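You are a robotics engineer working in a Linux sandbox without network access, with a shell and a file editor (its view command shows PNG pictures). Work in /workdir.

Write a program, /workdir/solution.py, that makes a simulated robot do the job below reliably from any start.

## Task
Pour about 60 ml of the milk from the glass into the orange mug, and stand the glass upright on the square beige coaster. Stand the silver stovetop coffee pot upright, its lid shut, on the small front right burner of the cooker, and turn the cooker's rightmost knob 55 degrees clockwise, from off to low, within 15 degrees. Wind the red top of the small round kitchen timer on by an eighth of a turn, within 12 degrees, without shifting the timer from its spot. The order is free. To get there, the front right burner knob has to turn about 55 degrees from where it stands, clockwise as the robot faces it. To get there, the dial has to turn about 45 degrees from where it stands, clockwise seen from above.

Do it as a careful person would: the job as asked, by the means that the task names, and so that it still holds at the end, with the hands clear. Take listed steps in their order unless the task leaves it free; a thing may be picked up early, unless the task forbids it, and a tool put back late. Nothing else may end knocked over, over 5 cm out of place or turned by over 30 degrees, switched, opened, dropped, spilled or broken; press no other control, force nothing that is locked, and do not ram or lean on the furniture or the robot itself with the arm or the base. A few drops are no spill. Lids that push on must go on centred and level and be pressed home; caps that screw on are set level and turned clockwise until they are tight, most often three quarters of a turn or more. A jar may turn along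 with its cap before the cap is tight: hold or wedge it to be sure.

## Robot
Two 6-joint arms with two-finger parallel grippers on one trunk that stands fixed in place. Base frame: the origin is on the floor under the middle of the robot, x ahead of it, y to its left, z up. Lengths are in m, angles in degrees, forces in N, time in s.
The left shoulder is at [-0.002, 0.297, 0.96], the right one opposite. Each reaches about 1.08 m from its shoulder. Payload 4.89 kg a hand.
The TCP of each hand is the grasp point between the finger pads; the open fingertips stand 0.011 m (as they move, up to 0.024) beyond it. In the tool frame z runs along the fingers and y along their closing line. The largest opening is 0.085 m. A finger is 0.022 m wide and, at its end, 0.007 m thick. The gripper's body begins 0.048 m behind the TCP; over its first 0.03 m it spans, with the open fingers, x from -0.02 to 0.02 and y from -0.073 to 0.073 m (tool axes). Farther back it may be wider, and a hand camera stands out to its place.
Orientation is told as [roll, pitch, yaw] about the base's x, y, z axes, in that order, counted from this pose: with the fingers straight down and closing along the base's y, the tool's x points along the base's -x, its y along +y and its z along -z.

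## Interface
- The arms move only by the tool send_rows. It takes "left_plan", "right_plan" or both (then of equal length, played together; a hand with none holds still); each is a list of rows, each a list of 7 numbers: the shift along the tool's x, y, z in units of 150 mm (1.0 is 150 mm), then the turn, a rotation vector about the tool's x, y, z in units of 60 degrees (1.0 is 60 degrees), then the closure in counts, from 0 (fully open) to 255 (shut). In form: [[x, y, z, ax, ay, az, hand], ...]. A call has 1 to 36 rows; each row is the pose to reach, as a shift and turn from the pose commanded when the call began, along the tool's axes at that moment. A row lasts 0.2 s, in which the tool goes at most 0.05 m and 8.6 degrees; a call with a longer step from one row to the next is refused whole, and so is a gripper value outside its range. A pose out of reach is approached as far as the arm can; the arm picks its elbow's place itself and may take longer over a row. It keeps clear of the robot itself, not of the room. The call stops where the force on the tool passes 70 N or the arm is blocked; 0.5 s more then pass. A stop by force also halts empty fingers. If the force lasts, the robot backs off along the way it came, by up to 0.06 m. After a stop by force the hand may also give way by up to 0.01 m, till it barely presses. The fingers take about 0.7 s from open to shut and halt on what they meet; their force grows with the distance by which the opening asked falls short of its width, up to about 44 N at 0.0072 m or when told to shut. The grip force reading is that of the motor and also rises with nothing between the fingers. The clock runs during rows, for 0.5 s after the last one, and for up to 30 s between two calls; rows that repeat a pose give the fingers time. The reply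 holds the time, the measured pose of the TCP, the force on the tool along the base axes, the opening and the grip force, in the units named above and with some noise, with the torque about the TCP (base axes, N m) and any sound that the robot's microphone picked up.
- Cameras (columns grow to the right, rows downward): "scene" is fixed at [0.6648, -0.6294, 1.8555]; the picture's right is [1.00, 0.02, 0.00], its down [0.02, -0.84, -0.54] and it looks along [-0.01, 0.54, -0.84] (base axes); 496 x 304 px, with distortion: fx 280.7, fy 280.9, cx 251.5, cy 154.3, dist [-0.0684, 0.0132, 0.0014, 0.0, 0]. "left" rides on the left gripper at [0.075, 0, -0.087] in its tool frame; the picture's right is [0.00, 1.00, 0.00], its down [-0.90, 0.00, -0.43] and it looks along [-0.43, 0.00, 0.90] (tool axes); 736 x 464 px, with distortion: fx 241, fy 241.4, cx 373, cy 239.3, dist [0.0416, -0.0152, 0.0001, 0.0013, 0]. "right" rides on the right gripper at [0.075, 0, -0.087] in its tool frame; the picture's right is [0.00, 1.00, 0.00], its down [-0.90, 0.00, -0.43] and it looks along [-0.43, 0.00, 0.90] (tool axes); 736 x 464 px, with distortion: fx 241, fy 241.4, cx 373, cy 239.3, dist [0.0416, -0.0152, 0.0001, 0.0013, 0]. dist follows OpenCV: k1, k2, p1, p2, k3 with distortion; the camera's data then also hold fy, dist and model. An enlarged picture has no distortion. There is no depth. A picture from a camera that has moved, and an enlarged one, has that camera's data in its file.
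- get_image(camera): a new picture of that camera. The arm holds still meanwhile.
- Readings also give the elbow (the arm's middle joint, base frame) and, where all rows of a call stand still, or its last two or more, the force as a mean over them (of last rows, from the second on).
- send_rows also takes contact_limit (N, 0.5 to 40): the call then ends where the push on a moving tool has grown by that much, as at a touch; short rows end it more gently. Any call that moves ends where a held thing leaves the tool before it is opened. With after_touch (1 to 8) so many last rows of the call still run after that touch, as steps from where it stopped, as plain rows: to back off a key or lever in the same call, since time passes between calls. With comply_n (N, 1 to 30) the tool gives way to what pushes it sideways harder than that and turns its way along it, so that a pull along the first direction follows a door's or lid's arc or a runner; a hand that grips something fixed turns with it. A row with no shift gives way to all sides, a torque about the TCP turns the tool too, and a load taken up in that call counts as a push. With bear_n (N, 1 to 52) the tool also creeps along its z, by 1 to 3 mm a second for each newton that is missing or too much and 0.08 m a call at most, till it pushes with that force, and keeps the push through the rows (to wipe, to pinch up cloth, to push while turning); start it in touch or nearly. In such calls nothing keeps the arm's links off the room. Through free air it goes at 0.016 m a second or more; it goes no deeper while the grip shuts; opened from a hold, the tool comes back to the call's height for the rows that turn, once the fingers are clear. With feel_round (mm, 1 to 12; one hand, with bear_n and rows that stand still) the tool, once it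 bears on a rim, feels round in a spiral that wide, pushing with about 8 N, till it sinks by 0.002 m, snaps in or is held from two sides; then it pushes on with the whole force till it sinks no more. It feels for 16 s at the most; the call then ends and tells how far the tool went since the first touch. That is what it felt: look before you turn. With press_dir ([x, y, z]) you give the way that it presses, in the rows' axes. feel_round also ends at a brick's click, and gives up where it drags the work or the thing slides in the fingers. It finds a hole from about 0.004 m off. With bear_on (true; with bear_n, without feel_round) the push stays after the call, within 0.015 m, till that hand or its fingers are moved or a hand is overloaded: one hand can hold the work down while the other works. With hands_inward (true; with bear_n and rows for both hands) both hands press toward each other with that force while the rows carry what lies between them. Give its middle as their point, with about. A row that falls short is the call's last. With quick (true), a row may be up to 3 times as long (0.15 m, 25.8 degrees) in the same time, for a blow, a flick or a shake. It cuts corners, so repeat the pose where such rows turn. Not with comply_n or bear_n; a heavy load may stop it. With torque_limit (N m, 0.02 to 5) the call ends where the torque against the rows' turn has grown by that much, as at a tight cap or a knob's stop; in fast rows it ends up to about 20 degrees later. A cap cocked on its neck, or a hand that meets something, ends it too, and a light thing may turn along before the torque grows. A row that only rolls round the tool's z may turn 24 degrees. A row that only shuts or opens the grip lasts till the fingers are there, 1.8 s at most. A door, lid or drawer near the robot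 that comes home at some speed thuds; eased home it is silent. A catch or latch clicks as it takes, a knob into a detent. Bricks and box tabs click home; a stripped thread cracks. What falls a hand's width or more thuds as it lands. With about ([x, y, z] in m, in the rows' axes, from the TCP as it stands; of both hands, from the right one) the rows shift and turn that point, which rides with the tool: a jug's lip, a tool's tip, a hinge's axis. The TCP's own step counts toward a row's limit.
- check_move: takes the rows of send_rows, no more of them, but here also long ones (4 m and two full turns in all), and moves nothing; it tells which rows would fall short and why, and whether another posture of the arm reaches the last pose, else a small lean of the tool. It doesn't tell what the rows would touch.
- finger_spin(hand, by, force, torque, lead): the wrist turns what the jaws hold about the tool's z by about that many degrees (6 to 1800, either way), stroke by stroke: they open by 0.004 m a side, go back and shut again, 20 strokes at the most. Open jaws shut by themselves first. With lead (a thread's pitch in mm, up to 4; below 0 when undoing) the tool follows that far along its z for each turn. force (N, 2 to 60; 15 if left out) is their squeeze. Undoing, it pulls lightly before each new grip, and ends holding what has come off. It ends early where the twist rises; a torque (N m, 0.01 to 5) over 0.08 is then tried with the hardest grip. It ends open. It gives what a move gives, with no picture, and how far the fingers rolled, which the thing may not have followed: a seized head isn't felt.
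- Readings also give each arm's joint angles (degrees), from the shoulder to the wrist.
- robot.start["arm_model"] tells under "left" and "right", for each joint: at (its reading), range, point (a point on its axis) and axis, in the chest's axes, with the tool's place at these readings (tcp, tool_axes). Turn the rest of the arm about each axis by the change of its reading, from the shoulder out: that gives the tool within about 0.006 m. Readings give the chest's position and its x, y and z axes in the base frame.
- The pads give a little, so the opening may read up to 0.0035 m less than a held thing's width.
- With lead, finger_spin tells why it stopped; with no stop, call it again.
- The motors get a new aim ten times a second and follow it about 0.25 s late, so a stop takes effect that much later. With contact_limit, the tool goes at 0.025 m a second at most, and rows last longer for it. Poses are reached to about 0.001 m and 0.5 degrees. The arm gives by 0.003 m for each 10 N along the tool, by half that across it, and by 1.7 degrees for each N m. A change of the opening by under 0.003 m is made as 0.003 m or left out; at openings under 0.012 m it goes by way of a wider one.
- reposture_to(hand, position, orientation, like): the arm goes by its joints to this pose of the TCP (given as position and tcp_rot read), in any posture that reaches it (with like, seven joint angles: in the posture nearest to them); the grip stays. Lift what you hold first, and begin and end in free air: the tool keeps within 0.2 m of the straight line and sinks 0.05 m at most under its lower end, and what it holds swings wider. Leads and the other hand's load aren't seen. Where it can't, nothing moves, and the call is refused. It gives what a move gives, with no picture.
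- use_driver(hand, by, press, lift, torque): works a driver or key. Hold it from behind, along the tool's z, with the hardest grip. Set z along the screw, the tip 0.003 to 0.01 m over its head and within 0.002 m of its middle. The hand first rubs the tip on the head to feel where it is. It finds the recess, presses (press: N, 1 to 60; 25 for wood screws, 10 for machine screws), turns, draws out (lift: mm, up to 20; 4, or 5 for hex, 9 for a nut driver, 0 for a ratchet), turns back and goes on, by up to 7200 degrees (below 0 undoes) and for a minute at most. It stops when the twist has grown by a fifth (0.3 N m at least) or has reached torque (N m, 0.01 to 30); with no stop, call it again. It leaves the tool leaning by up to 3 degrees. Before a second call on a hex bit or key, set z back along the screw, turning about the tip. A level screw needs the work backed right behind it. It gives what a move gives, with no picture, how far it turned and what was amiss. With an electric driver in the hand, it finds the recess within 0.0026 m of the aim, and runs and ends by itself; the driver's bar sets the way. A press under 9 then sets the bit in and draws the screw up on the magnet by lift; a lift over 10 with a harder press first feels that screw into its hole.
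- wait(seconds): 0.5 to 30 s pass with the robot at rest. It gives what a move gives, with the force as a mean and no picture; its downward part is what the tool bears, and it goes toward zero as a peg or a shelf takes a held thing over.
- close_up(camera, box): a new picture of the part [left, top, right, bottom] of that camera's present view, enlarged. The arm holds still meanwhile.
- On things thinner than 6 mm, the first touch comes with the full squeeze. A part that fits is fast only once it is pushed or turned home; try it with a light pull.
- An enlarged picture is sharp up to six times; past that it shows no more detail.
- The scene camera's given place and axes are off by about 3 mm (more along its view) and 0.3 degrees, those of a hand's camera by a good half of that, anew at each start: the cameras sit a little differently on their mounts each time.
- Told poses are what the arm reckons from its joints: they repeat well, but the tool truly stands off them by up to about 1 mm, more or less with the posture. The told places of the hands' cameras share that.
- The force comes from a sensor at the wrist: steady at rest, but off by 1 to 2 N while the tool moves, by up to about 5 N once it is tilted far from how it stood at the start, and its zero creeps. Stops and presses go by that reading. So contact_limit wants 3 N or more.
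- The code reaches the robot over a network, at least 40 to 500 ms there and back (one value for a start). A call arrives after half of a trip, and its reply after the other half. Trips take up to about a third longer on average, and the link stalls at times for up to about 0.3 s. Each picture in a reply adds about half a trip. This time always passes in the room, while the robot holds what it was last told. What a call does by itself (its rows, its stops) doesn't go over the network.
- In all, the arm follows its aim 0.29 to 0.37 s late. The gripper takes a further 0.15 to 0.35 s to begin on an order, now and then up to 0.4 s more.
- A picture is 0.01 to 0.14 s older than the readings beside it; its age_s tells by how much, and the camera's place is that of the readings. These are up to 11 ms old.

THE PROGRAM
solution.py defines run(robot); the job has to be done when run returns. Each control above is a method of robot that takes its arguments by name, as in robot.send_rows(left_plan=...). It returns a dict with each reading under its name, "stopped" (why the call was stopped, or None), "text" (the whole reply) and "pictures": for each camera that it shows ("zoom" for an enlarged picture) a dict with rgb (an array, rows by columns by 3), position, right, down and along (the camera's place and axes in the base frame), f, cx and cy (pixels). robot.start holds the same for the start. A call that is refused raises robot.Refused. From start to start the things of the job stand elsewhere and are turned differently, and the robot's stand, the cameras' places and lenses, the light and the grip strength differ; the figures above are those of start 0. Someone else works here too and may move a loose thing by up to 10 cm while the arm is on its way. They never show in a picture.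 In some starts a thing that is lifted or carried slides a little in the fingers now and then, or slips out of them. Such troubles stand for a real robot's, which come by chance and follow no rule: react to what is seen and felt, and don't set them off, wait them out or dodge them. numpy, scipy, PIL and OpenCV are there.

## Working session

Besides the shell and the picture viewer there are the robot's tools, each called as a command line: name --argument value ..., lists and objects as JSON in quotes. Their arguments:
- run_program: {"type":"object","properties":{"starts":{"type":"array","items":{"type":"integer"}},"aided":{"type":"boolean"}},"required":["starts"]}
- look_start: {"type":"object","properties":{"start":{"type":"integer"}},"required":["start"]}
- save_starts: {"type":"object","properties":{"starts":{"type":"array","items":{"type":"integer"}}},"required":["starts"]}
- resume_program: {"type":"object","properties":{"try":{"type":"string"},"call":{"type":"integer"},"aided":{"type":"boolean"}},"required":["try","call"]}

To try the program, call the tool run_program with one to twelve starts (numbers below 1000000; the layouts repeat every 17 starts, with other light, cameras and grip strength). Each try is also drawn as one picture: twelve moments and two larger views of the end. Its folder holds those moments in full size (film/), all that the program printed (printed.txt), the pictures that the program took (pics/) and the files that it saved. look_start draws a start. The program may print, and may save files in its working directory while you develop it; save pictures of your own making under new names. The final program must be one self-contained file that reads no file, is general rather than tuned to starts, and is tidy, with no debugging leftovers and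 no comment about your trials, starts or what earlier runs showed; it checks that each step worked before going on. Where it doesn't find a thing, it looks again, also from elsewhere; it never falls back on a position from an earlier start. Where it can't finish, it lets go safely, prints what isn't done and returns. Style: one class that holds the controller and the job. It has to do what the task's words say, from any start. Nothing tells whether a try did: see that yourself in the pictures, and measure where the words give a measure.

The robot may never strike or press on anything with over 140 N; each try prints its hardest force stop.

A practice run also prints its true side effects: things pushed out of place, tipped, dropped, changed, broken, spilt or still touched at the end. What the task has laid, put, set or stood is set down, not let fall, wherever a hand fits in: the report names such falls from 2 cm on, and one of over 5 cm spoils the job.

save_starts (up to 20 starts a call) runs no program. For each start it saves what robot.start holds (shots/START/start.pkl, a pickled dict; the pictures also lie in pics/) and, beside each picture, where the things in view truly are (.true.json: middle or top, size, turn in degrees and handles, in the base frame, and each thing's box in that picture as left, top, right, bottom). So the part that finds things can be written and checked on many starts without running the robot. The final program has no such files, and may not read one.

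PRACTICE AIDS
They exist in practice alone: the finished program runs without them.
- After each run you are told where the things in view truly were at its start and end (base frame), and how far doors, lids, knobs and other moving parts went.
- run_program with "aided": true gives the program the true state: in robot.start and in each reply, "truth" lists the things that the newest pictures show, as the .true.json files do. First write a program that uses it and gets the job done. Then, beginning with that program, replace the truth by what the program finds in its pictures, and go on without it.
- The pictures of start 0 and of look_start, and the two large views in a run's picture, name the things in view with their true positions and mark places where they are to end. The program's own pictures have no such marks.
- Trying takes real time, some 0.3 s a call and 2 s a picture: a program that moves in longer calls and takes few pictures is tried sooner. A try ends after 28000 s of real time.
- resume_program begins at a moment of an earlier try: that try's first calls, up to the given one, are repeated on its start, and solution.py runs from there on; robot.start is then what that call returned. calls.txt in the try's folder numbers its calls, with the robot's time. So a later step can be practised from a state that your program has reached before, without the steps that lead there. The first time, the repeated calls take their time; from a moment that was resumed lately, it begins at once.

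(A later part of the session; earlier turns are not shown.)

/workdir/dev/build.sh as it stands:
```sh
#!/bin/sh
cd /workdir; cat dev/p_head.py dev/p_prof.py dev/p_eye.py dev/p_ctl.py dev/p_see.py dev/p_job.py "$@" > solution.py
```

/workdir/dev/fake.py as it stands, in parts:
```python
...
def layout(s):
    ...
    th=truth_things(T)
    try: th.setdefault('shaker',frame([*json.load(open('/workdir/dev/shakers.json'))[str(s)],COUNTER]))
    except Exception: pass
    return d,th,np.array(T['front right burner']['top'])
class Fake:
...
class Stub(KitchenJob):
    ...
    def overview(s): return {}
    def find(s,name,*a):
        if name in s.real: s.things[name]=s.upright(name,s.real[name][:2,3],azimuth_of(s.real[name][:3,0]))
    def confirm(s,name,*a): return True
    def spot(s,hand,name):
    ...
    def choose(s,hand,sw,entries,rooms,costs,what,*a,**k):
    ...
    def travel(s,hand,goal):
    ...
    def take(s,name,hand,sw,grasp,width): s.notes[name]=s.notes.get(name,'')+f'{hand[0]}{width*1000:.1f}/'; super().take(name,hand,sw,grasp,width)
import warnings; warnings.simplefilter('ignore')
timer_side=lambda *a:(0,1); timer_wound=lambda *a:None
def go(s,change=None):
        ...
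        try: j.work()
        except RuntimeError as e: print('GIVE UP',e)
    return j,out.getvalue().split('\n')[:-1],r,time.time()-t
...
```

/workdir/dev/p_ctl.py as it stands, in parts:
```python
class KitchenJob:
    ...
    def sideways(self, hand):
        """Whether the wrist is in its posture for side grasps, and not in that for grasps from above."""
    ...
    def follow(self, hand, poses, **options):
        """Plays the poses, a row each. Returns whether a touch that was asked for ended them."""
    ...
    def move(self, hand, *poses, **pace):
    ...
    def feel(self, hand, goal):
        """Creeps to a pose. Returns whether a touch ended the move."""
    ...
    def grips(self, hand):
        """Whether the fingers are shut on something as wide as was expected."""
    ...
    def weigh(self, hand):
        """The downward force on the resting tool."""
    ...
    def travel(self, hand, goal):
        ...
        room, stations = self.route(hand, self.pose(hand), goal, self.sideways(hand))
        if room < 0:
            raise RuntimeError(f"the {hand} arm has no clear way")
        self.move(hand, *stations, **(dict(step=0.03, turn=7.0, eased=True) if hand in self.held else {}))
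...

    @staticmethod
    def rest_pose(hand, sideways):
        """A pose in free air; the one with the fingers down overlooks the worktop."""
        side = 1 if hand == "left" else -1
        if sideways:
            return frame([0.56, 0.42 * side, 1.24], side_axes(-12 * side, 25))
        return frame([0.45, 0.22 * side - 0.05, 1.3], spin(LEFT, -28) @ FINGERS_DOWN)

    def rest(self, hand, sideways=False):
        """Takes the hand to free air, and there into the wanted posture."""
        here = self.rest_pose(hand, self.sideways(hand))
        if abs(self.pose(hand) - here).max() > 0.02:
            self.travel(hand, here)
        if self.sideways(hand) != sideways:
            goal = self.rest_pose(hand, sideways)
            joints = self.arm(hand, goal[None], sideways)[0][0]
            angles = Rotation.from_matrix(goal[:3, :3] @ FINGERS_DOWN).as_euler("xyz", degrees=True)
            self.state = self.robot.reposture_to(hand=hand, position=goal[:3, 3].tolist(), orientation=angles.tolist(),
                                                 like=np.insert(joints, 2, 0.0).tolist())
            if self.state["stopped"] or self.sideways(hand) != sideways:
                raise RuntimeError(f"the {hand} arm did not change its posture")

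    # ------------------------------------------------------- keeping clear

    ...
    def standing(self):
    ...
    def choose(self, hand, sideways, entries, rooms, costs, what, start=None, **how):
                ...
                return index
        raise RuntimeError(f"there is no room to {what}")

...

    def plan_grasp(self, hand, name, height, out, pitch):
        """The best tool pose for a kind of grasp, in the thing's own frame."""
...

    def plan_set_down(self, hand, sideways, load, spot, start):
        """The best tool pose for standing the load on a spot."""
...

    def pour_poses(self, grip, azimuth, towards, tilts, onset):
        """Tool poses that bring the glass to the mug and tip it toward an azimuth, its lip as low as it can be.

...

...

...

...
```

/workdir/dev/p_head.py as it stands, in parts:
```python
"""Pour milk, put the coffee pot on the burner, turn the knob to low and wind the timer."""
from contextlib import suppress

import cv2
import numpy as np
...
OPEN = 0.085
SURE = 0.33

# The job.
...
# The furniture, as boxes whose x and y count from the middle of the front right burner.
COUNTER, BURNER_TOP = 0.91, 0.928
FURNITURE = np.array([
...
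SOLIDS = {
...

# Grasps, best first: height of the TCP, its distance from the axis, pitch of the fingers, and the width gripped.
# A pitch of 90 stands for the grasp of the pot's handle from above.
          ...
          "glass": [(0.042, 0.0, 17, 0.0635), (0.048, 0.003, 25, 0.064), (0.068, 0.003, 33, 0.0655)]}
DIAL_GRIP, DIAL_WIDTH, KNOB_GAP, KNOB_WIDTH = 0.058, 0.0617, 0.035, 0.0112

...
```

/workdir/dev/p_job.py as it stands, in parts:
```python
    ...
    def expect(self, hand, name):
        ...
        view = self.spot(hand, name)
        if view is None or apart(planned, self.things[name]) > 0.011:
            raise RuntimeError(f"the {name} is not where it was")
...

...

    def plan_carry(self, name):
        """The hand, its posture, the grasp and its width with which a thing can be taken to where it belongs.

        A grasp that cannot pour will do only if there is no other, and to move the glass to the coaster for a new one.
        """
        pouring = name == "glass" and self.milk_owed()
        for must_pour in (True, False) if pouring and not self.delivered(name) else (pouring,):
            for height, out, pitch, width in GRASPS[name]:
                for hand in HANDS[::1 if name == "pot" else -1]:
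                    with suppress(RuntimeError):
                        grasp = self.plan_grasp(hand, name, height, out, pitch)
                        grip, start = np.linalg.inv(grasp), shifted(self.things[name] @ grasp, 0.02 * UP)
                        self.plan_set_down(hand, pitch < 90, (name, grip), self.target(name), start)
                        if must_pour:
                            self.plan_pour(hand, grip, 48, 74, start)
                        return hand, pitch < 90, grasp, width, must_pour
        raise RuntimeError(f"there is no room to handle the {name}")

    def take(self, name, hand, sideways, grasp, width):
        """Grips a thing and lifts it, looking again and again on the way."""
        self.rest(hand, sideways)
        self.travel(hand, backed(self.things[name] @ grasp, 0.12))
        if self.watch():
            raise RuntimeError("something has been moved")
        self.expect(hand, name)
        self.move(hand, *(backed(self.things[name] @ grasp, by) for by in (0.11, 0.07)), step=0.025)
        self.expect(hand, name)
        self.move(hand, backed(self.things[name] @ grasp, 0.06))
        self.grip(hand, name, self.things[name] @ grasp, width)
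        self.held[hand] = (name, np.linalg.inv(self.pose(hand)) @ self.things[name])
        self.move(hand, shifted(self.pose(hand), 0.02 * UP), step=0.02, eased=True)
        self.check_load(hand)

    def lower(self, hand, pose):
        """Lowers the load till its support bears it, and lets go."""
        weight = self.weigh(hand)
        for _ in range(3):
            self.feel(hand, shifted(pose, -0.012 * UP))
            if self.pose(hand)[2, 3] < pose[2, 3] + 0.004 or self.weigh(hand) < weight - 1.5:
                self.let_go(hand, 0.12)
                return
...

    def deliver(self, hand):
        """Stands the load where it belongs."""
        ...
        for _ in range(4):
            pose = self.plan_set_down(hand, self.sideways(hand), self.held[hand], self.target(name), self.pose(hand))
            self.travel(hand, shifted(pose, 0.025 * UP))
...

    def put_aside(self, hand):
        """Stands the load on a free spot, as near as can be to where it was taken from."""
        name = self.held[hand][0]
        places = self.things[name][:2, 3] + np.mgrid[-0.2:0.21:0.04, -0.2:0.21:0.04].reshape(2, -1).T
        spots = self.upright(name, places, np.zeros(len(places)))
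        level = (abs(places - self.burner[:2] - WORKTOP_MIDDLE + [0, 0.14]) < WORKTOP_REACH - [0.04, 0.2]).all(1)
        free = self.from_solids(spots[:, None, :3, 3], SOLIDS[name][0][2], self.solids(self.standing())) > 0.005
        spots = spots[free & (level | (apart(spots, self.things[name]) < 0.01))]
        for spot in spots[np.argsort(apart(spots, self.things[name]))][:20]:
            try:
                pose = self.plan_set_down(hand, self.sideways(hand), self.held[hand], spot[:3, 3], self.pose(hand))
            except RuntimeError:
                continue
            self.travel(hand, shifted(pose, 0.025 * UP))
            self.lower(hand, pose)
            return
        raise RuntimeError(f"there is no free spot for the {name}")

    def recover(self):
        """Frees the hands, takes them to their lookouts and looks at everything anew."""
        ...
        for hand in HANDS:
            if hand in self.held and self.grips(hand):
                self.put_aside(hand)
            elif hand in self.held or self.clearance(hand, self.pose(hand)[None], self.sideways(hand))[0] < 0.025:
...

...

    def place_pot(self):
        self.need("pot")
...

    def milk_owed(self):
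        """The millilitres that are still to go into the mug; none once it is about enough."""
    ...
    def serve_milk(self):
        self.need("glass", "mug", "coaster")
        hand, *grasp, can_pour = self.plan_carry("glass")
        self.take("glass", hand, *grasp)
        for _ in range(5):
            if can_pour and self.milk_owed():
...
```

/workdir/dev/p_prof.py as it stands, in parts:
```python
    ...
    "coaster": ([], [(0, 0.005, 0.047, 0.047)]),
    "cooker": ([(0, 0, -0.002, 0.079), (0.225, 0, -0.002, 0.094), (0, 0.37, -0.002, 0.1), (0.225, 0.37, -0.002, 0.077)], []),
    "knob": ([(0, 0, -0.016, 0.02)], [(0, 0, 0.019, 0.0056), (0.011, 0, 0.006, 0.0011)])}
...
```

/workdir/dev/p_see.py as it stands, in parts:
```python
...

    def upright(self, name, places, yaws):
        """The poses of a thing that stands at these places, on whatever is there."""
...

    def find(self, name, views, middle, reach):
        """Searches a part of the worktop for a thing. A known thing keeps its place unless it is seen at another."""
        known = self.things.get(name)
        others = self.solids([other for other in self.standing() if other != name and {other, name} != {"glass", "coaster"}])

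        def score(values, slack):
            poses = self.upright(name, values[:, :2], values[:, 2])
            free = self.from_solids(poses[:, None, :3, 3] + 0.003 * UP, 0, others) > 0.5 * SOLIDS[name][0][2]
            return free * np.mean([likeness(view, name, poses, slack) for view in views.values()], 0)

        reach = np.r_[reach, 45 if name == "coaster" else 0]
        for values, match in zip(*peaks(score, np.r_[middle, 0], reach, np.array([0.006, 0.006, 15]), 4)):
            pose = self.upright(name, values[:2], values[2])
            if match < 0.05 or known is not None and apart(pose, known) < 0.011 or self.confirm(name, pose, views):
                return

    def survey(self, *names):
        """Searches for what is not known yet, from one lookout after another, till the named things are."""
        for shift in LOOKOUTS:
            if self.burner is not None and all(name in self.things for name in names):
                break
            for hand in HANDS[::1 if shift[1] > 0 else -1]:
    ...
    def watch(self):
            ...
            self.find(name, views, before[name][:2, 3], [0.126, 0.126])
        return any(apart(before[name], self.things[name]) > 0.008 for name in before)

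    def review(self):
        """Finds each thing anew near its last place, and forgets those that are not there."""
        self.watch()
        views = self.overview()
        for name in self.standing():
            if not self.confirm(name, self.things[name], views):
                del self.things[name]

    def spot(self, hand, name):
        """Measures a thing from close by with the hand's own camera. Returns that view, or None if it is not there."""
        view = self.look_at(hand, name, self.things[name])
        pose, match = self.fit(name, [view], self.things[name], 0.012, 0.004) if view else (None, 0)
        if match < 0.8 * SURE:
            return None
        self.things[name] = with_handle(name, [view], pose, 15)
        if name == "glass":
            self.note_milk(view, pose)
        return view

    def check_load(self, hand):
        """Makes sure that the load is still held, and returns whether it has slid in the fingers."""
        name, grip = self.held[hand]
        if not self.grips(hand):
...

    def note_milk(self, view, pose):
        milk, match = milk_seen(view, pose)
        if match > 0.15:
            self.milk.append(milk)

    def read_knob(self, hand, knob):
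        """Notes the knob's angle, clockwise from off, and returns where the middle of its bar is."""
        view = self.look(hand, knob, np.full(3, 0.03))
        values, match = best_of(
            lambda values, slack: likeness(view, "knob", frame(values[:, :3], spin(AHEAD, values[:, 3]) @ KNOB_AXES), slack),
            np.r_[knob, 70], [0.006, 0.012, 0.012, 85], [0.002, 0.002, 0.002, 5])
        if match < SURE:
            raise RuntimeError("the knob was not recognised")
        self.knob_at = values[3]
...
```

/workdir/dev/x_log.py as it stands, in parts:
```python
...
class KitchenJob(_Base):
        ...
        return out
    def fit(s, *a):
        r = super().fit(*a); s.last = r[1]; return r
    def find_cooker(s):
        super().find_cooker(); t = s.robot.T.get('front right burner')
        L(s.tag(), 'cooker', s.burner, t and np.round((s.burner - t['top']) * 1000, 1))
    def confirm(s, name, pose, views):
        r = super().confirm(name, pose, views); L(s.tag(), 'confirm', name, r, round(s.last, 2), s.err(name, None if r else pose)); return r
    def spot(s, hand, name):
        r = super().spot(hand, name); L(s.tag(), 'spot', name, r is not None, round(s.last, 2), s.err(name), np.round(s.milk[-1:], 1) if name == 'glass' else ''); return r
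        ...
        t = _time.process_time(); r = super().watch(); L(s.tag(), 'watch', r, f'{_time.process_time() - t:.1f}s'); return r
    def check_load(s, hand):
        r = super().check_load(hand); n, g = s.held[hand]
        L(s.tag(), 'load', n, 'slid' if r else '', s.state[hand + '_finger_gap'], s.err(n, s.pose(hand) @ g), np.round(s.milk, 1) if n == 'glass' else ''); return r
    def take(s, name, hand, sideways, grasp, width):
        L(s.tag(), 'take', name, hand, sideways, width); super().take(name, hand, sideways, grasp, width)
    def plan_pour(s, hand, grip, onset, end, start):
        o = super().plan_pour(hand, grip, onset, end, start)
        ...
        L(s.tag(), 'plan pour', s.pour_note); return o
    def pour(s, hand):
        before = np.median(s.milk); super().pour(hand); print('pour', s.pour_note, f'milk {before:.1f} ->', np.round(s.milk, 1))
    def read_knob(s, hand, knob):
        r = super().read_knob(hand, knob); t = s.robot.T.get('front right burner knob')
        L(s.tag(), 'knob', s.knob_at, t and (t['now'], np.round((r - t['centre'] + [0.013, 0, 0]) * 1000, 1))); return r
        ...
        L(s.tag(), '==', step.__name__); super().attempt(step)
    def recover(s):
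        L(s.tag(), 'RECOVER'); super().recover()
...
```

View /tmp/m.png

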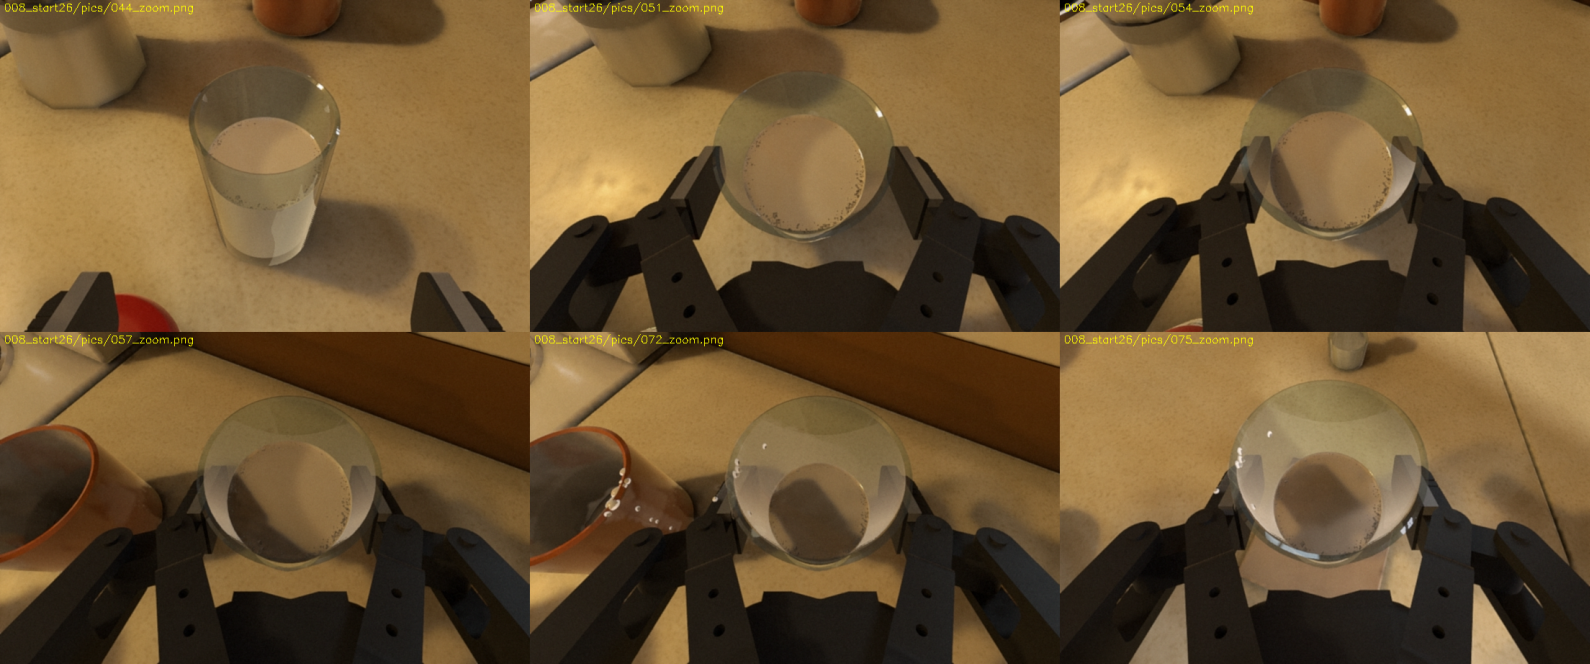

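```bash
cd /workdir; python3 - <<'E'
import re
def sub(path, old, new, n=1):
    s=open(path).read(); assert s.count(old)>=1, (path, old); open(path,'w').write(s.replace(old,new) if n==0 else s.replace(old,new,n))
def between(path, a, b, new):
    s=open(path).read(); i=s.index(a); j=s.index(b,i) if b else len(s); open(path,'w').write(s[:i]+new+s[j:])
H,P,E,C,S,J=[f'dev/p_{n}.py' for n in ('head','prof','eye','ctl','see','job')]
sub(H,'SURE = 0.33\n','SURE, FAINT = 0.4, 0.27\n')
between(H,'# Grasps, best first','DIAL_GRIP','''# Side grasps, best first: height of the TCP, its distance from the axis, pitch of the fingers, and the width gripped.
GRASPS = {"pot": [(0.074, -0.004, 8, 0.0815)],
          "glass": [(0.042, 0.0, 17, 0.0635), (0.048, 0.003, 25, 0.064), (0.068, 0.003, 33, 0.0655)]}
HANDLE_GRIP, HANDLE_WIDTH = np.array([0.077, 0.0, 0.126]), 0.016
''')
sub(P,'''[(0, 0, -0.002, 0.079), (0.225, 0, -0.002, 0.094), (0, 0.37, -0.002, 0.1), (0.225, 0.37, -0.002, 0.077)], [])''',
 '''[(0, -0.001, -0.006, 0.079), (0.229, -0.001, -0.006, 0.096), (0.001, 0.371, -0.006, 0.101),
                (0.229, 0.372, -0.006, 0.079)], [])''')
# travel / route
sub(C,'''        if room < 0:
            raise RuntimeError(f"the {hand} arm has no clear way")''','''        if room < min(self.clearance(hand, self.pose(hand)[None], self.sideways(hand))[0] - 0.003, 0):
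            raise RuntimeError(f"the {hand} arm has no clear way")''')
between(C,'    def plan_grasp','    def plan_set_down','''    def plan_grasp(self, hand, name, height, out, pitch, handles=True):
        """The best tool pose for a kind of side grasp, in the thing's own frame."""
        thing, turns = self.things[name], np.arange(-85, 86, 5.0)
        azimuths = self.bearing(hand, thing[:3, 3]) - azimuth_of(thing[:3, 0]) + turns
        grasps = frame(height * UP - out * heading(azimuths), side_axes(azimuths, pitch))
        rooms = [self.clearance(hand, backed(thing @ grasps, by), True, gap=OPEN, ignore=[name], handles=handles)
                 for by in (0, 0.025, 0.05, 0.08, 0.12)]
        return grasps[self.choose(hand, True, backed(thing @ grasps, 0.12), np.min(rooms, 0), 0.0015 * abs(turns),
                                  f"take the {name}", gap=OPEN)]

    def plan_swing(self, hand, carrier):
        """A grasp of the pot's handle from above, and the turn after which the carrier's hand can get at the pot's waist."""
        pot, grasp = self.things["pot"], frame(HANDLE_GRIP, spin(UP, 180) @ FINGERS_DOWN)
        fingers = azimuth_of(self.plan_grasp(carrier, "pot", *GRASPS["pot"][0][:3], handles=False)[:3, 2])
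        turns, rooms = (fingers + np.arange(-60, 61, 30) + 180) % 360 - 180, []
        for turn in turns:
            poses = turned(pot @ grasp, pot[:3, 3], UP, np.linspace(0, turn, 13))
            ends = np.concatenate([backed(poses[[0, -1]], by) for by in (0, 0.06, 0.12)])
            rooms.append(min(self.clearance(hand, poses, False, ("pot", np.linalg.inv(grasp)), HANDLE_WIDTH, landing=True).min(),
                             self.clearance(hand, ends, False, gap=OPEN, ignore=["pot"], handles=False).min()))
        entries = np.array([backed(pot @ grasp, 0.12)] * len(turns))
        return grasp, turns[self.choose(hand, False, entries, np.array(rooms), 0.005 * abs(turns), "turn the pot", gap=OPEN)]

''')
between(C,'    def plan_set_down','    def pour_poses','''    def plan_set_down(self, hand, load, spot, start):
        """The best tool pose for standing the load on a spot."""
        poses = frame(spot, spin(UP, np.arange(0, 360, 5.0))) @ np.linalg.inv(load[1])
        off = abs((azimuth_of(poses[:, :3, 2]) - self.bearing(hand, spot) + 180) % 360 - 180)
        poses, off = poses[off < 95], off[off < 95]
        rooms = [self.clearance(hand, shifted(poses, UP * by), True, load, landing=True) for by in (0, 0.03)]
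        rooms += [self.clearance(hand, backed(poses, by), True, gap=OPEN, ignore=[load[0]], handles=False)
                  for by in (0, 0.06, 0.12)]
        return poses[self.choose(hand, True, shifted(poses, UP * 0.025), np.min(rooms, 0), 0.0015 * off,
                                 f"set down the {load[0]}", start, load=load)]

''')
between(S,'    def fit(','    def upright','''    @staticmethod
    def fit(name, view, pose, reach):
        """How well the view shows a thing that stands near a pose, and where."""
        def poses(values):
            return frame(values[..., :3], spin(UP, values[..., 3]))

        values, match = best_of(lambda values, slack: likeness(view, name, poses(values), slack),
                                np.r_[pose[:3, 3], azimuth_of(pose[:3, 0])], [reach, reach, 0, 12 * (name == "coaster")],
                                [0.002] * 3 + [3])
        return match, poses(values)

    def inspect(self, name, pose, views):
        """Looks closely at a likely place of a thing, with one camera after another: how well it is seen, and where."""
        best, found, close = 0.0, pose, []
        for camera in sorted(views, key=lambda key: (key == "scene", -likeness(views[key], name, pose[None], 0.006)[0])):
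            view = self.look_at(camera, name, pose) if best < SURE else None
            if view:
                close.append(view)
                best, found = max((best, found), self.fit(name, view, pose, 0.012), key=lambda sight: sight[0])
        return best, with_handle(name, [*views.values(), *close], found, 180)

''')
between(S,'    def find(self','    def survey','''    def find(self, name, views, middle, reach):
        """Searches a part of the worktop for a thing. A known thing keeps its place unless it is seen better at another."""
        known = self.things.get(name)
        others = self.solids([other for other in self.standing() if other != name and {other, name} != {"glass", "coaster"}])

        def score(values, slack):
            poses = self.upright(name, values[:, :2], values[:, 2])
            free = self.from_solids(poses[:, None, :3, 3] + 0.003 * UP, 0, others) > 0.5 * SOLIDS[name][0][2]
            free &= (name == "pot") | (values[:, 1] < self.burner[1] - COOKER_SIDE)
            return free * np.mean([likeness(view, name, poses, slack) for view in views.values()], 0)

        reach = np.r_[reach, 45 if name == "coaster" else 0]
        places, matches = peaks(score, np.r_[middle, 0], reach, np.array([0.006, 0.006, 15]), 3)
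        poses = self.upright(name, places[:, :2], places[:, 2])
        if known is None or apart(poses[0], known) > MOVED:
            sights = [self.inspect(name, pose, views) for pose in poses[matches > max(0.7 * matches[0], 0.05)]]
            match, pose = max(sights, key=lambda sight: sight[0], default=(0, None))
            if match > SURE and (known is None or match > self.inspect(name, known, views)[0]):
                self.things[name] = pose

''')
sub(S,'return any(apart(before[name], self.things[name]) > 0.008 for name in before)','return any(apart(before[name], self.things[name]) > MOVED for name in before)')
between(S,'    def review','    def check_load','''    def review(self):
        """Measures each thing anew near its last place, and searches the whole worktop for those that are not there."""
        self.watch()
        names, views = self.standing(), self.overview()
        for name in names:
            match, self.things[name] = self.inspect(name, self.things[name], views)
            if match < FAINT:
                del self.things[name]
        self.survey(*names)

    def spot(self, hand, name):
        """Measures a thing from close by with the hand's own camera. Returns that view, or None if it is not there."""
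        view = self.look_at(hand, name, self.things[name])
        match, pose = self.fit(name, view, self.things[name], 0.016) if view else (0, None)
        if match < FAINT:
            return None
        self.things[name] = with_handle(name, [view], pose, 15)
        if name == "glass":
            self.note_milk(view, pose)
        return view

''')
between(S,'    def note_milk','    def read_knob','''    def note_milk(self, view, pose):
        """Reads the milk's level, unless the camera looks into the glass too steeply for that."""
        milk, match = milk_seen(view, pose)
        sight = view["eye"] - pose[:3, 3] - 0.05 * UP
        if match > 0.15 and sight[2] < 0.87 * np.linalg.norm(sight):
            self.milk.append(milk)

''')
sub(S,'[0.006, 0.012, 0.012, 85]','[0.006, 0.016, 0.012, 85]')
sub(S,'''        if match < SURE:
            raise RuntimeError("the knob''','''        if match < FAINT:
            raise RuntimeError("the knob''')
sub(H,'SURE, FAINT = 0.4, 0.27\n','SURE, FAINT, MOVED = 0.4, 0.27, 0.015\n')
sub(H,'COUNTER, BURNER_TOP = 0.91, 0.928','COUNTER, BURNER_TOP, COOKER_SIDE = 0.91, 0.928, 0.19')
sub(J,'apart(planned, self.things[name]) > 0.011','apart(planned, self.things[name]) > MOVED')
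between(J,'    def plan_carry','    def deliver(self','''    def plan_carry(self, name):
        """The hand, the grasp and its width with which a thing can be taken to where it belongs, and whether it can pour.

        A grasp that cannot pour will do only if there is no other, and to move the glass to the coaster for a new one.
        """
        pouring = name == "glass" and self.milk_owed() > 0
        for must_pour in (True, False) if pouring and not self.delivered(name) else (pouring,):
            for height, out, pitch, width in GRASPS[name]:
                for hand in HANDS[::1 if name == "pot" else -1]:
                    with suppress(NoRoom):
                        grasp = self.plan_grasp(hand, name, height, out, pitch)
                        grip, start = np.linalg.inv(grasp), shifted(self.things[name] @ grasp, 0.02 * UP)
                        self.plan_set_down(hand, (name, grip), self.target(name), start)
                        if must_pour:
                            self.plan_pour(hand, grip, 48, 74, start)
                        return hand, grasp, width, must_pour
        raise NoRoom(f"there is no room to handle the {name}")

    def take(self, name, hand, grasp, width):
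        """Grips a thing, looking again and again on the way."""
        self.rest(hand, sideways=grasp[2, 2] > -0.9)
        self.travel(hand, backed(self.things[name] @ grasp, 0.12))
        if self.watch():
            raise RuntimeError("something has been moved")
        self.expect(hand, name)
        self.move(hand, *(backed(self.things[name] @ grasp, by) for by in (0.11, 0.07)), step=0.025)
        self.expect(hand, name)
        self.move(hand, backed(self.things[name] @ grasp, 0.06))
        self.grip(hand, name, self.things[name] @ grasp, width)
        self.held[hand] = (name, np.linalg.inv(self.pose(hand)) @ self.things[name])

    def lift(self, hand):
        self.move(hand, shifted(self.pose(hand), 0.02 * UP), step=0.02, eased=True)
        self.check_load(hand)

    def lower(self, hand, pose):
        """Lowers the load till it touches, and lets go. A touch that comes too early has to be felt thrice."""
        for _ in range(3):
            self.feel(hand, shifted(pose, -0.012 * UP))
            if self.pose(hand)[2, 3] < pose[2, 3] + 0.004:
                break
        self.let_go(hand, 0.12)

''')
sub(J,'self.plan_set_down(hand, self.sideways(hand), self.held[hand]','self.plan_set_down(hand, self.held[hand]',0)
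between(J,'    def put_aside','    def recover','''    def put_aside(self, hand):
        """Stands the load on a free spot near where it was taken from, or failing that right below the hand."""
        name, grip = self.held[hand]
        places = self.things[name][:2, 3] + np.mgrid[-0.2:0.21:0.04, -0.2:0.21:0.04].reshape(2, -1).T
        spots = self.upright(name, places, np.zeros(len(places)))
        level = (abs(places - self.burner[:2] - WORKTOP_MIDDLE + [0, 0.14]) < WORKTOP_REACH - [0.04, 0.2]).all(1)
        free = self.from_solids(spots[:, None, :3, 3], SOLIDS[name][0][2], self.solids(self.standing())) > 0.005
        spots = spots[free & (level | (apart(spots, self.things[name]) < 0.01))]
        for spot in spots[np.argsort(apart(spots, self.things[name]))][:20]:
            with suppress(NoRoom):
                pose = self.plan_set_down(hand, (name, grip), spot[:3, 3], self.pose(hand))
                self.travel(hand, shifted(pose, 0.025 * UP))
                break
        else:
            load = self.pose(hand) @ grip
            pose = self.upright(name, load[:2, 3], azimuth_of(load[:3, 0])) @ np.linalg.inv(grip)
        self.lower(hand, pose)

''')
sub(J,'            if hand in self.held and self.grips(hand):\n','            if hand in self.held and self.grips(hand) and self.sideways(hand):\n')
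between(J,'    def place_pot','    def milk_owed','''    def swing_pot(self):
        """Turns the pot where it stands, so that its handle is out of the way. The handle alone would not hold it level."""
        for carrier, hand in product(HANDS, HANDS):
            with suppress(NoRoom):
                grasp, turn = self.plan_swing(hand, carrier)
                break
        else:
            raise NoRoom("there is no room to handle the pot")
        self.take("pot", hand, grasp, HANDLE_WIDTH)
        turns = np.linspace(0, turn, int(abs(turn) / 5) + 2)
        self.follow(hand, turned(self.pose(hand), self.things["pot"][:3, 3], UP, turns))
        self.let_go(hand, 0.12)
        self.rest(hand)
        self.review()

    def place_pot(self):
        self.need("pot")
        try:
            hand, grasp, width, _ = self.plan_carry("pot")
        except NoRoom:
            self.swing_pot()
            self.need("pot")
            hand, grasp, width, _ = self.plan_carry("pot")
        self.take("pot", hand, grasp, width)
        self.lift(hand)
        self.deliver(hand)

''')
sub(J,'''        hand, *grasp, can_pour = self.plan_carry("glass")
        self.take("glass", hand, *grasp)
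''','''        hand, grasp, width, can_pour = self.plan_carry("glass")
        self.take("glass", hand, grasp, width)
        self.lift(hand)
''')
sub(H,'from contextlib import suppress\n','from contextlib import suppress\nfrom itertools import product\n')
sub(C,'raise RuntimeError(f"the {hand} arm has no clear way")','raise NoRoom(f"the {hand} arm has no clear way")')
sub(C,'raise RuntimeError(f"there is no room to {what}")','raise NoRoom(f"there is no room to {what}")')
for f in (C,J): sub(f,'NoRoom','RuntimeError',0)
X='dev/x_log.py'
between(X,'    def fit(s','    def find_cooker','''    def fit(s, *a):
        r = _Base.fit(*a); s.last = r[0]; return r
''')
between(X,'    def confirm','    def spot','''    def inspect(s, name, pose, views):
        r = super().inspect(name, pose, views); L(s.tag(), 'inspect', name, round(r[0], 2), s.err(name, r[1])); return r
''')
between(X,'    def take','    def plan_pour','''    def take(s, name, hand, grasp, width):
        L(s.tag(), 'take', name, hand, width); super().take(name, hand, grasp, width)
    def plan_swing(s, *a):
        r = super().plan_swing(*a); L(s.tag(), 'swing', a, r[1]); return r
''')
between(X,'    def pour(s','    def read_knob','''    def pour(s, hand):
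        before = np.median(s.milk); s.weigh(hand); w = s.weigh(hand), s.weigh(hand); super().pour(hand); s.weigh(hand)
        print('pour', s.pour_note, f'milk {before:.1f} ->', np.round(s.milk, 1), 'N', np.round([*w, s.weigh(hand), s.weigh(hand)], 2))
''')
F='dev/fake.py'
sub(F,"    def confirm(s,name,*a): return True","    def inspect(s,name,pose,*a): return 1,pose")
between(F,'    def take(s','import warnings','''    def take(s,name,hand,grasp,width): s.notes[name]=s.notes.get(name,'')+f'{hand[0]}{width*1000:.1f}/'; super().take(name,hand,grasp,width)
    def plan_swing(s,*a): r=super().plan_swing(*a); s.notes['swing']=round(r[1]); return r
''')
sub(F,"    try: th.setdefault('shaker',frame([*json.load(open('/workdir/dev/shakers.json'))[str(s)],COUNTER]))\n    except Exception: pass\n","")
E
dev/build.sh dev/x_log.py; time python3 dev/fake.py 2>&1 | cut -c1-330
```

```text
0 [] sim 156 cpu 2 way:23 take_pot:l26 set_down_pot:l32 pot:l81.5/ take_glass:r14 set_down_glass:r21 pour:r34 gamma:-80 lift 12 glass:r63.5/ turn_knob:l29 wind_timer:r37 [] []
1 [] sim 148 cpu 1 way:19 take_pot:l16 set_down_pot:l32 pot:l81.5/ take_glass:r14 set_down_glass:r25 pour:r39 gamma:60 lift 11 glass:r63.5/ turn_knob:l35 wind_timer:r46 [] []
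2 [] sim 153 cpu 1 way:21 take_pot:l32 set_down_pot:l32 pot:l81.5/ take_glass:r14 set_down_glass:r25 pour:r39 gamma:-80 lift 11 glass:r63.5/ turn_knob:l29 wind_timer:r46 [] []
3 [] sim 154 cpu 2 take_pot:l26 turn_pot:l53 swing:59 pot:l16.0/l81.5/ way:19 set_down_pot:l32 take_glass:r14 set_down_glass:r19 pour:r39 gamma:-70 lift 11 glass:r63.5/ turn_knob:l55 wind_timer:r46 [] []
4 [] sim 140 cpu 1 take_pot:l32 set_down_pot:l32 pot:l81.5/ way:20 take_glass:r14 set_down_glass:r21 pour:r20 gamma:-40 lift 12 glass:r63.5/ turn_knob:l29 wind_timer:r40 [] []
5 [] sim 155 cpu 1 way:23 take_pot:l16 set_down_pot:l32 pot:l81.5/ take_glass:r14 set_down_glass:r21 pour:r36 gamma:-60 lift 11 glass:r63.5/ turn_knob:l30 wind_timer:r46 [] []
6 [] sim 150 cpu 1 way:19 take_pot:l31 set_down_pot:l32 pot:l81.5/ take_glass:r14 set_down_glass:r21 pour:r39 gamma:70 lift 11 glass:r63.5/ turn_knob:l19 wind_timer:r46 [] []
7 [] sim 147 cpu 1 way:25 take_pot:l32 set_down_pot:l32 pot:l81.5/ take_glass:r14 set_down_glass:r21 pour:r39 gamma:60 lift 11 glass:r63.5/ turn_knob:l29 wind_timer:r40 [] []
8 [] sim 150 cpu 1 way:17 take_pot:r17 set_down_pot:r32 pot:r81.5/ take_glass:r14 set_down_glass:r21 pour:r37 gamma:60 lift 11 glass:r63.5/ turn_knob:l29 wind_timer:r46 [] []
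9 [] sim 157 cpu 1 take_pot:l32 turn_pot:l39 swing:-112 pot:l16.0/l81.5/ way:23 set_down_pot:l32 take_glass:r22 set_down_glass:r50 pour:r27 gamma:80 lift 23 glass:r65.5/ turn_knob:l29 wind_timer:r42 [] []
10 [] sim 153 cpu 1 way:25 take_pot:l16 set_down_pot:l32 pot:l81.5/ take_glass:r14 set_down_glass:r21 pour:r38 gamma:-60 lift 12 glass:r63.5/ turn_knob:l43 wind_timer:r46 [] []
11 [] sim 151 cpu 1 way:22 take_pot:l29 set_down_pot:l32 pot:l81.5/ take_glass:r14 set_down_glass:r21 pour:r38 gamma:70 lift 12 glass:r63.5/ turn_knob:l29 wind_timer:l44 [] []
12 [] sim 148 cpu 1 way:25 take_pot:l18 set_down_pot:l32 pot:l81.5/ take_glass:r14 set_down_glass:r21 pour:r39 gamma:70 lift 11 glass:r63.5/ turn_knob:l29 wind_timer:r46 [] []
13 [] sim 153 cpu 1 way:20 take_pot:l32 set_down_pot:l32 pot:l81.5/ take_glass:r12 set_down_glass:r21 pour:r39 gamma:-80 lift 11 glass:r63.5/ turn_knob:l22 wind_timer:r46 [] []
14 [] sim 146 cpu 1 way:23 take_pot:l32 set_down_pot:l32 pot:l81.5/ take_glass:r14 set_down_glass:r25 pour:r38 gamma:60 lift 12 glass:r63.5/ turn_knob:l29 wind_timer:r46 [] []
15 [] sim 178 cpu 1 way:23 take_pot:l26 turn_pot:l26 swing:-64 pot:l16.0/l81.5/ set_down_pot:l32 take_glass:r14 set_down_glass:r21 pour:r36 gamma:-60 lift 11 glass:r63.5/ turn_knob:l29 wind_timer:r44 [] []
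16 [] sim 170 cpu 1 way:23 take_pot:l32 turn_pot:l37 swing:-119 pot:l16.0/l81.5/ set_down_pot:l32 take_glass:r14 set_down_glass:r21 pour:r38 gamma:60 lift 12 glass:r63.5/ turn_knob:l29 wind_timer:r38 [] []
real	0m23.232s
user	0m23.186s
sys	0m0.232s
```

run_program --starts '[43,35,33,17]' --aided true

```text
start 43: the program ran to its end; ended at 294 s after 223 calls; force stops 0; side effects: none; picture: runs/009_start43/film.png
truly, at the start (base frame, m): milk glass middle [0.689, -0.135, 0.96], turned 137.0 degrees; mug middle [0.869, 0.0, 0.958], turned 123.0 degrees; coaster middle [0.617, -0.39, 0.913], turned -17.0 degrees; stovetop coffee pot middle [0.695, 0.083, 0.985], turned 149.0 degrees; front right burner top [0.645, 0.33, 0.928], turned -90.0 degrees; front right burner knob middle [1.005, 0.21, 1.05], turned to 0.0 degrees (shut 0.0, open 165.0); dial middle [0.573, -0.145, 0.958], turned to 0.0 degrees (shut 0.0, open 355.0); kitchen timer middle [0.573, -0.145, 0.927], turned -173.0 degrees; stovetop coffee pot lid middle [0.712, 0.075, 1.065], turned to -0.0 degrees (shut 0.0, open 105.0)
truly, at the end (base frame, m): milk glass middle [0.62, -0.396, 0.967], turned 103.0 degrees; mug middle [0.868, 0.001, 0.958], turned 124.0 degrees; coaster middle [0.617, -0.39, 0.913], turned -17.0 degrees; stovetop coffee pot middle [0.659, 0.338, 1.003], turned 32.0 degrees; front right burner top [0.645, 0.33, 0.928], turned -90.0 degrees; front right burner knob middle [1.005, 0.21, 1.05], turned to 56.0 degrees (shut 0.0, open 165.0); dial middle [0.572, -0.145, 0.958], turned to 45.5 degrees (shut 0.0, open 355.0); kitchen timer middle [0.572, -0.145, 0.927], turned -173.0 degrees; stovetop coffee pot lid middle [0.644, 0.327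, 1.083], turned to -0.0 degrees (shut 0.0, open 105.0)
truly, parts that move: front right burner knob turns from 0 (shut) to 165 (open) degrees: 0 at the start, 0 to 56 on the way, 56 at the end; dial turns from 0 (shut) to 355 (open) degrees: 0 at the start, 0 to 46.7 on the way, 45.5 at the end; stovetop coffee pot lid turns from 0 (shut) to 105 (open) degrees: -0 at the start, -0 to -0 on the way, -0 at the end; back right burner knob turns from 0 (shut) to 165 (open) degrees: 0 at the start, 0 to 0 on the way, 0 at the end; pan cabinet drawer slides from 0 (shut) to 404 (open) mm: 0 at the start, 0 to 0 on the way, 0 at the end; oven knob turns from 0 (shut) to 240 (open) degrees: 0 at the start, 0 to 0 on the way, 0 at the end; dill shaker flap turns from 0 (shut) to 130 (open) degrees: -0 at the start, -0 to -0 on the way, -0 at the end
Trouble: the fingers met something on their way to the pot.
pour az 26 gamma 70 lift 14 onset 49.0 end 66.4 milk 141.4 -> [142.2 143.1 141.4 141.4 141.4 142.2 140.6] N [0.32 0.32 0.56 0.57]
pour az 36 gamma 70 lift 14 onset 49.0 end 66.4 milk 141.4 -> [] N [0.54 0.59 0.05 0.08]
poured 70.6 of 141 knob 56 wound 47 t 293
The job is done.

start 35: the program ran to its end; ended at 184 s after 138 calls; force stops 0; side effects: none; picture: runs/009_start35/film.png
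truly, at the start (base frame, m): milk glass middle [0.727, -0.095, 0.96], turned 95.0 degrees; mug middle [0.803, 0.053, 0.958], turned 146.0 degrees; coaster middle [0.507, -0.453, 0.913], turned 115.0 degrees; stovetop coffee pot middle [0.611, 0.072, 0.985], turned -133.0 degrees; front right burner top [0.595, 0.33, 0.928], turned -90.0 degrees; front right burner knob middle [0.955, 0.21, 1.05], turned to 0.0 degrees (shut 0.0, open 165.0); dial middle [0.522, -0.194, 0.958], turned to 0.0 degrees (shut 0.0, open 355.0); kitchen timer middle [0.522, -0.194, 0.927], turned 99.0 degrees; stovetop coffee pot lid middle [0.623, 0.087, 1.065], turned to -0.0 degrees (shut 0.0, open 105.0)
truly, at the end (base frame, m): milk glass middle [0.508, -0.455, 0.967], turned 57.0 degrees; mug middle [0.803, 0.057, 0.958], turned 149.0 degrees; coaster middle [0.507, -0.453, 0.913], turned 115.0 degrees; stovetop coffee pot middle [0.597, 0.31, 1.003], turned -90.0 degrees; front right burner top [0.595, 0.33, 0.928], turned -90.0 degrees; front right burner knob middle [0.955, 0.21, 1.05], turned to 55.7 degrees (shut 0.0, open 165.0); dial middle [0.522, -0.195, 0.958], turned to 45.6 degrees (shut 0.0, open 355.0); kitchen timer middle [0.522, -0.195, 0.927], turned 99.0 degrees; stovetop coffee pot lid middle [0.595, 0.329, 1.083], turned to -0.0 degrees (shut 0.0, open 105.0)
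truly, parts that move: front right burner knob turns from 0 (shut) to 165 (open) degrees: 0 at the start, 0 to 55.7 on the way, 55.7 at the end; dial turns from 0 (shut) to 355 (open) degrees: 0 at the start, 0 to 46.9 on the way, 45.6 at the end; stovetop coffee pot lid turns from 0 (shut) to 105 (open) degrees: -0 at the start, -0 to -0 on the way, -0 at the end; back right burner knob turns from 0 (shut) to 165 (open) degrees: 0 at the start, 0 to 0 on the way, 0 at the end; pan cabinet drawer slides from 0 (shut) to 404 (open) mm: 0 at the start, 0 to 0 on the way, 0 at the end; oven knob turns from 0 (shut) to 240 (open) degrees: 0 at the start, 0 to 0 on the way, 0 at the end; dill shaker flap turns from 0 (shut) to 130 (open) degrees: -0 at the start, -0 to -0 on the way, -0 at the end
pour az 31 gamma 90 lift 7 onset 57.4 end 74.4 milk 108.1 -> [46.7] N [6.78 6.78 4.03 4.05]
poured 60.7 of 108 knob 56 wound 45 t 183
The job is done.

start 33: the program ran to its end; ended at 219 s after 175 calls; force stops 0; side effects: none; picture: runs/009_start33/film.png
truly, at the start (base frame, m): milk glass middle [0.755, -0.182, 0.96], turned 35.0 degrees; mug middle [0.902, -0.068, 0.958], turned 37.0 degrees; coaster middle [0.668, -0.407, 0.913], turned -136.0 degrees; stovetop coffee pot middle [0.672, 0.026, 0.985], turned 156.0 degrees; front right burner top [0.645, 0.28, 0.928], turned -90.0 degrees; front right burner knob middle [1.005, 0.16, 1.05], turned to 0.0 degrees (shut 0.0, open 165.0); dial middle [0.615, -0.275, 0.958], turned to 0.0 degrees (shut 0.0, open 355.0); kitchen timer middle [0.615, -0.275, 0.927], turned 163.0 degrees; stovetop coffee pot lid middle [0.69, 0.019, 1.065], turned to -0.0 degrees (shut 0.0, open 105.0)
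truly, at the end (base frame, m): milk glass middle [0.665, -0.408, 0.967], turned 50.0 degrees; mug middle [0.902, -0.068, 0.958], turned 37.0 degrees; coaster middle [0.668, -0.407, 0.913], turned -136.0 degrees; stovetop coffee pot middle [0.655, 0.295, 1.003], turned 54.0 degrees; front right burner top [0.645, 0.28, 0.928], turned -90.0 degrees; front right burner knob middle [1.005, 0.16, 1.05], turned to 56.3 degrees (shut 0.0, open 165.0); dial middle [0.616, -0.275, 0.958], turned to 45.9 degrees (shut 0.0, open 355.0); kitchen timer middle [0.616, -0.275, 0.927], turned 163.0 degrees; stovetop coffee pot lid middle [0.645, 0.279, 1.083], turned to -0.0 degrees (shut 0.0, open 105.0)
truly, parts that move: front right burner knob turns from 0 (shut) to 165 (open) degrees: 0 at the start, 0 to 56.3 on the way, 56.3 at the end; dial turns from 0 (shut) to 355 (open) degrees: 0 at the start, 0 to 47 on the way, 45.9 at the end; stovetop coffee pot lid turns from 0 (shut) to 105 (open) degrees: -0 at the start, -0 to -0 on the way, -0 at the end; back right burner knob turns from 0 (shut) to 165 (open) degrees: 0 at the start, 0 to 0 on the way, 0 at the end; pan cabinet drawer slides from 0 (shut) to 404 (open) mm: 0 at the start, 0 to 0 on the way, 0 at the end; dill shaker flap turns from 0 (shut) to 130 (open) degrees: -0 at the start, -0 to -0 on the way, -0 at the end; oven knob turns from 0 (shut) to 240 (open) degrees: 0 at the start, 0 to 0 on the way, 0 at the end
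Trouble: the fingers met something on their way to the pot.
pour az 22 gamma 90 lift 7 onset 57.3 end 74.3 milk 108.5 -> [45.2] N [2.42 2.47 0.43 0.43]
poured 63.3 of 109 knob 56 wound 46 t 218
The job is done.

start 17: the program ran to its end; ended at 256 s after 148 calls; force stops 0; side effects: none; picture: runs/009_start17/film.png
truly, at the start (base frame, m): milk glass middle [0.96, -0.265, 0.96], turned 173.0 degrees; mug middle [0.956, -0.074, 0.958], turned -154.0 degrees; coaster middle [0.732, -0.392, 0.913], turned 144.0 degrees; stovetop coffee pot middle [0.757, 0.025, 0.985], turned 54.0 degrees; front right burner top [0.645, 0.28, 0.928], turned -90.0 degrees; front right burner knob middle [1.005, 0.16, 1.05], turned to 0.0 degrees (shut 0.0, open 165.0); dial middle [0.691, -0.279, 0.958], turned to 0.0 degrees (shut 0.0, open 355.0); kitchen timer middle [0.691, -0.279, 0.927], turned -5.0 degrees
truly, at the end (base frame, m): milk glass middle [0.73, -0.393, 0.967], turned 174.0 degrees; mug middle [0.959, -0.077, 0.958], turned -155.0 degrees; coaster middle [0.732, -0.392, 0.913], turned 144.0 degrees; stovetop coffee pot middle [0.652, 0.296, 1.003], turned 61.0 degrees; front right burner top [0.645, 0.28, 0.928], turned -90.0 degrees; front right burner knob middle [1.005, 0.16, 1.05], turned to 56.0 degrees (shut 0.0, open 165.0); dial middle [0.692, -0.279, 0.958], turned to 45.0 degrees (shut 0.0, open 355.0); kitchen timer middle [0.692, -0.279, 0.927], turned -6.0 degrees; stovetop coffee pot lid middle [0.644, 0.278, 1.083], turned to -0.0 degrees (shut 0.0, open 105.0)
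truly, parts that move: front right burner knob turns from 0 (shut) to 165 (open) degrees: 0 at the start, 0 to 56 on the way, 56 at the end; dial turns from 0 (shut) to 355 (open) degrees: 0 at the start, 0 to 46.5 on the way, 45 at the end; stovetop coffee pot lid turns from 0 (shut) to 105 (open) degrees: -0 at the start, -0 to -0 on the way, -0 at the end; pan cabinet drawer slides from 0 (shut) to 404 (open) mm: 0 at the start, 0 to 0 on the way, 0 at the end; back right burner knob turns from 0 (shut) to 165 (open) degrees: 0 at the start, 0 to 0 on the way, 0 at the end; oven knob turns from 0 (shut) to 240 (open) degrees: 0 at the start, 0 to 0 on the way, 0 at the end; cloves shaker flap turns from 0 (shut) to 130 (open) degrees: -0 at the start, -0 to -0 on the way, -0 at the end; nutmeg shaker flap turns from 0 (shut) to 130 (open) degrees: -0 at the start, -0 to -0 on the way, -0 at the end
pour az 21 gamma -80 lift 24 onset 46.2 end 64.4 milk 150.7 -> [90.2] N [4.95 4.96 3.61 3.61]
poured 60.5 of 151 knob 56 wound 47 t 254
The job is done.
```

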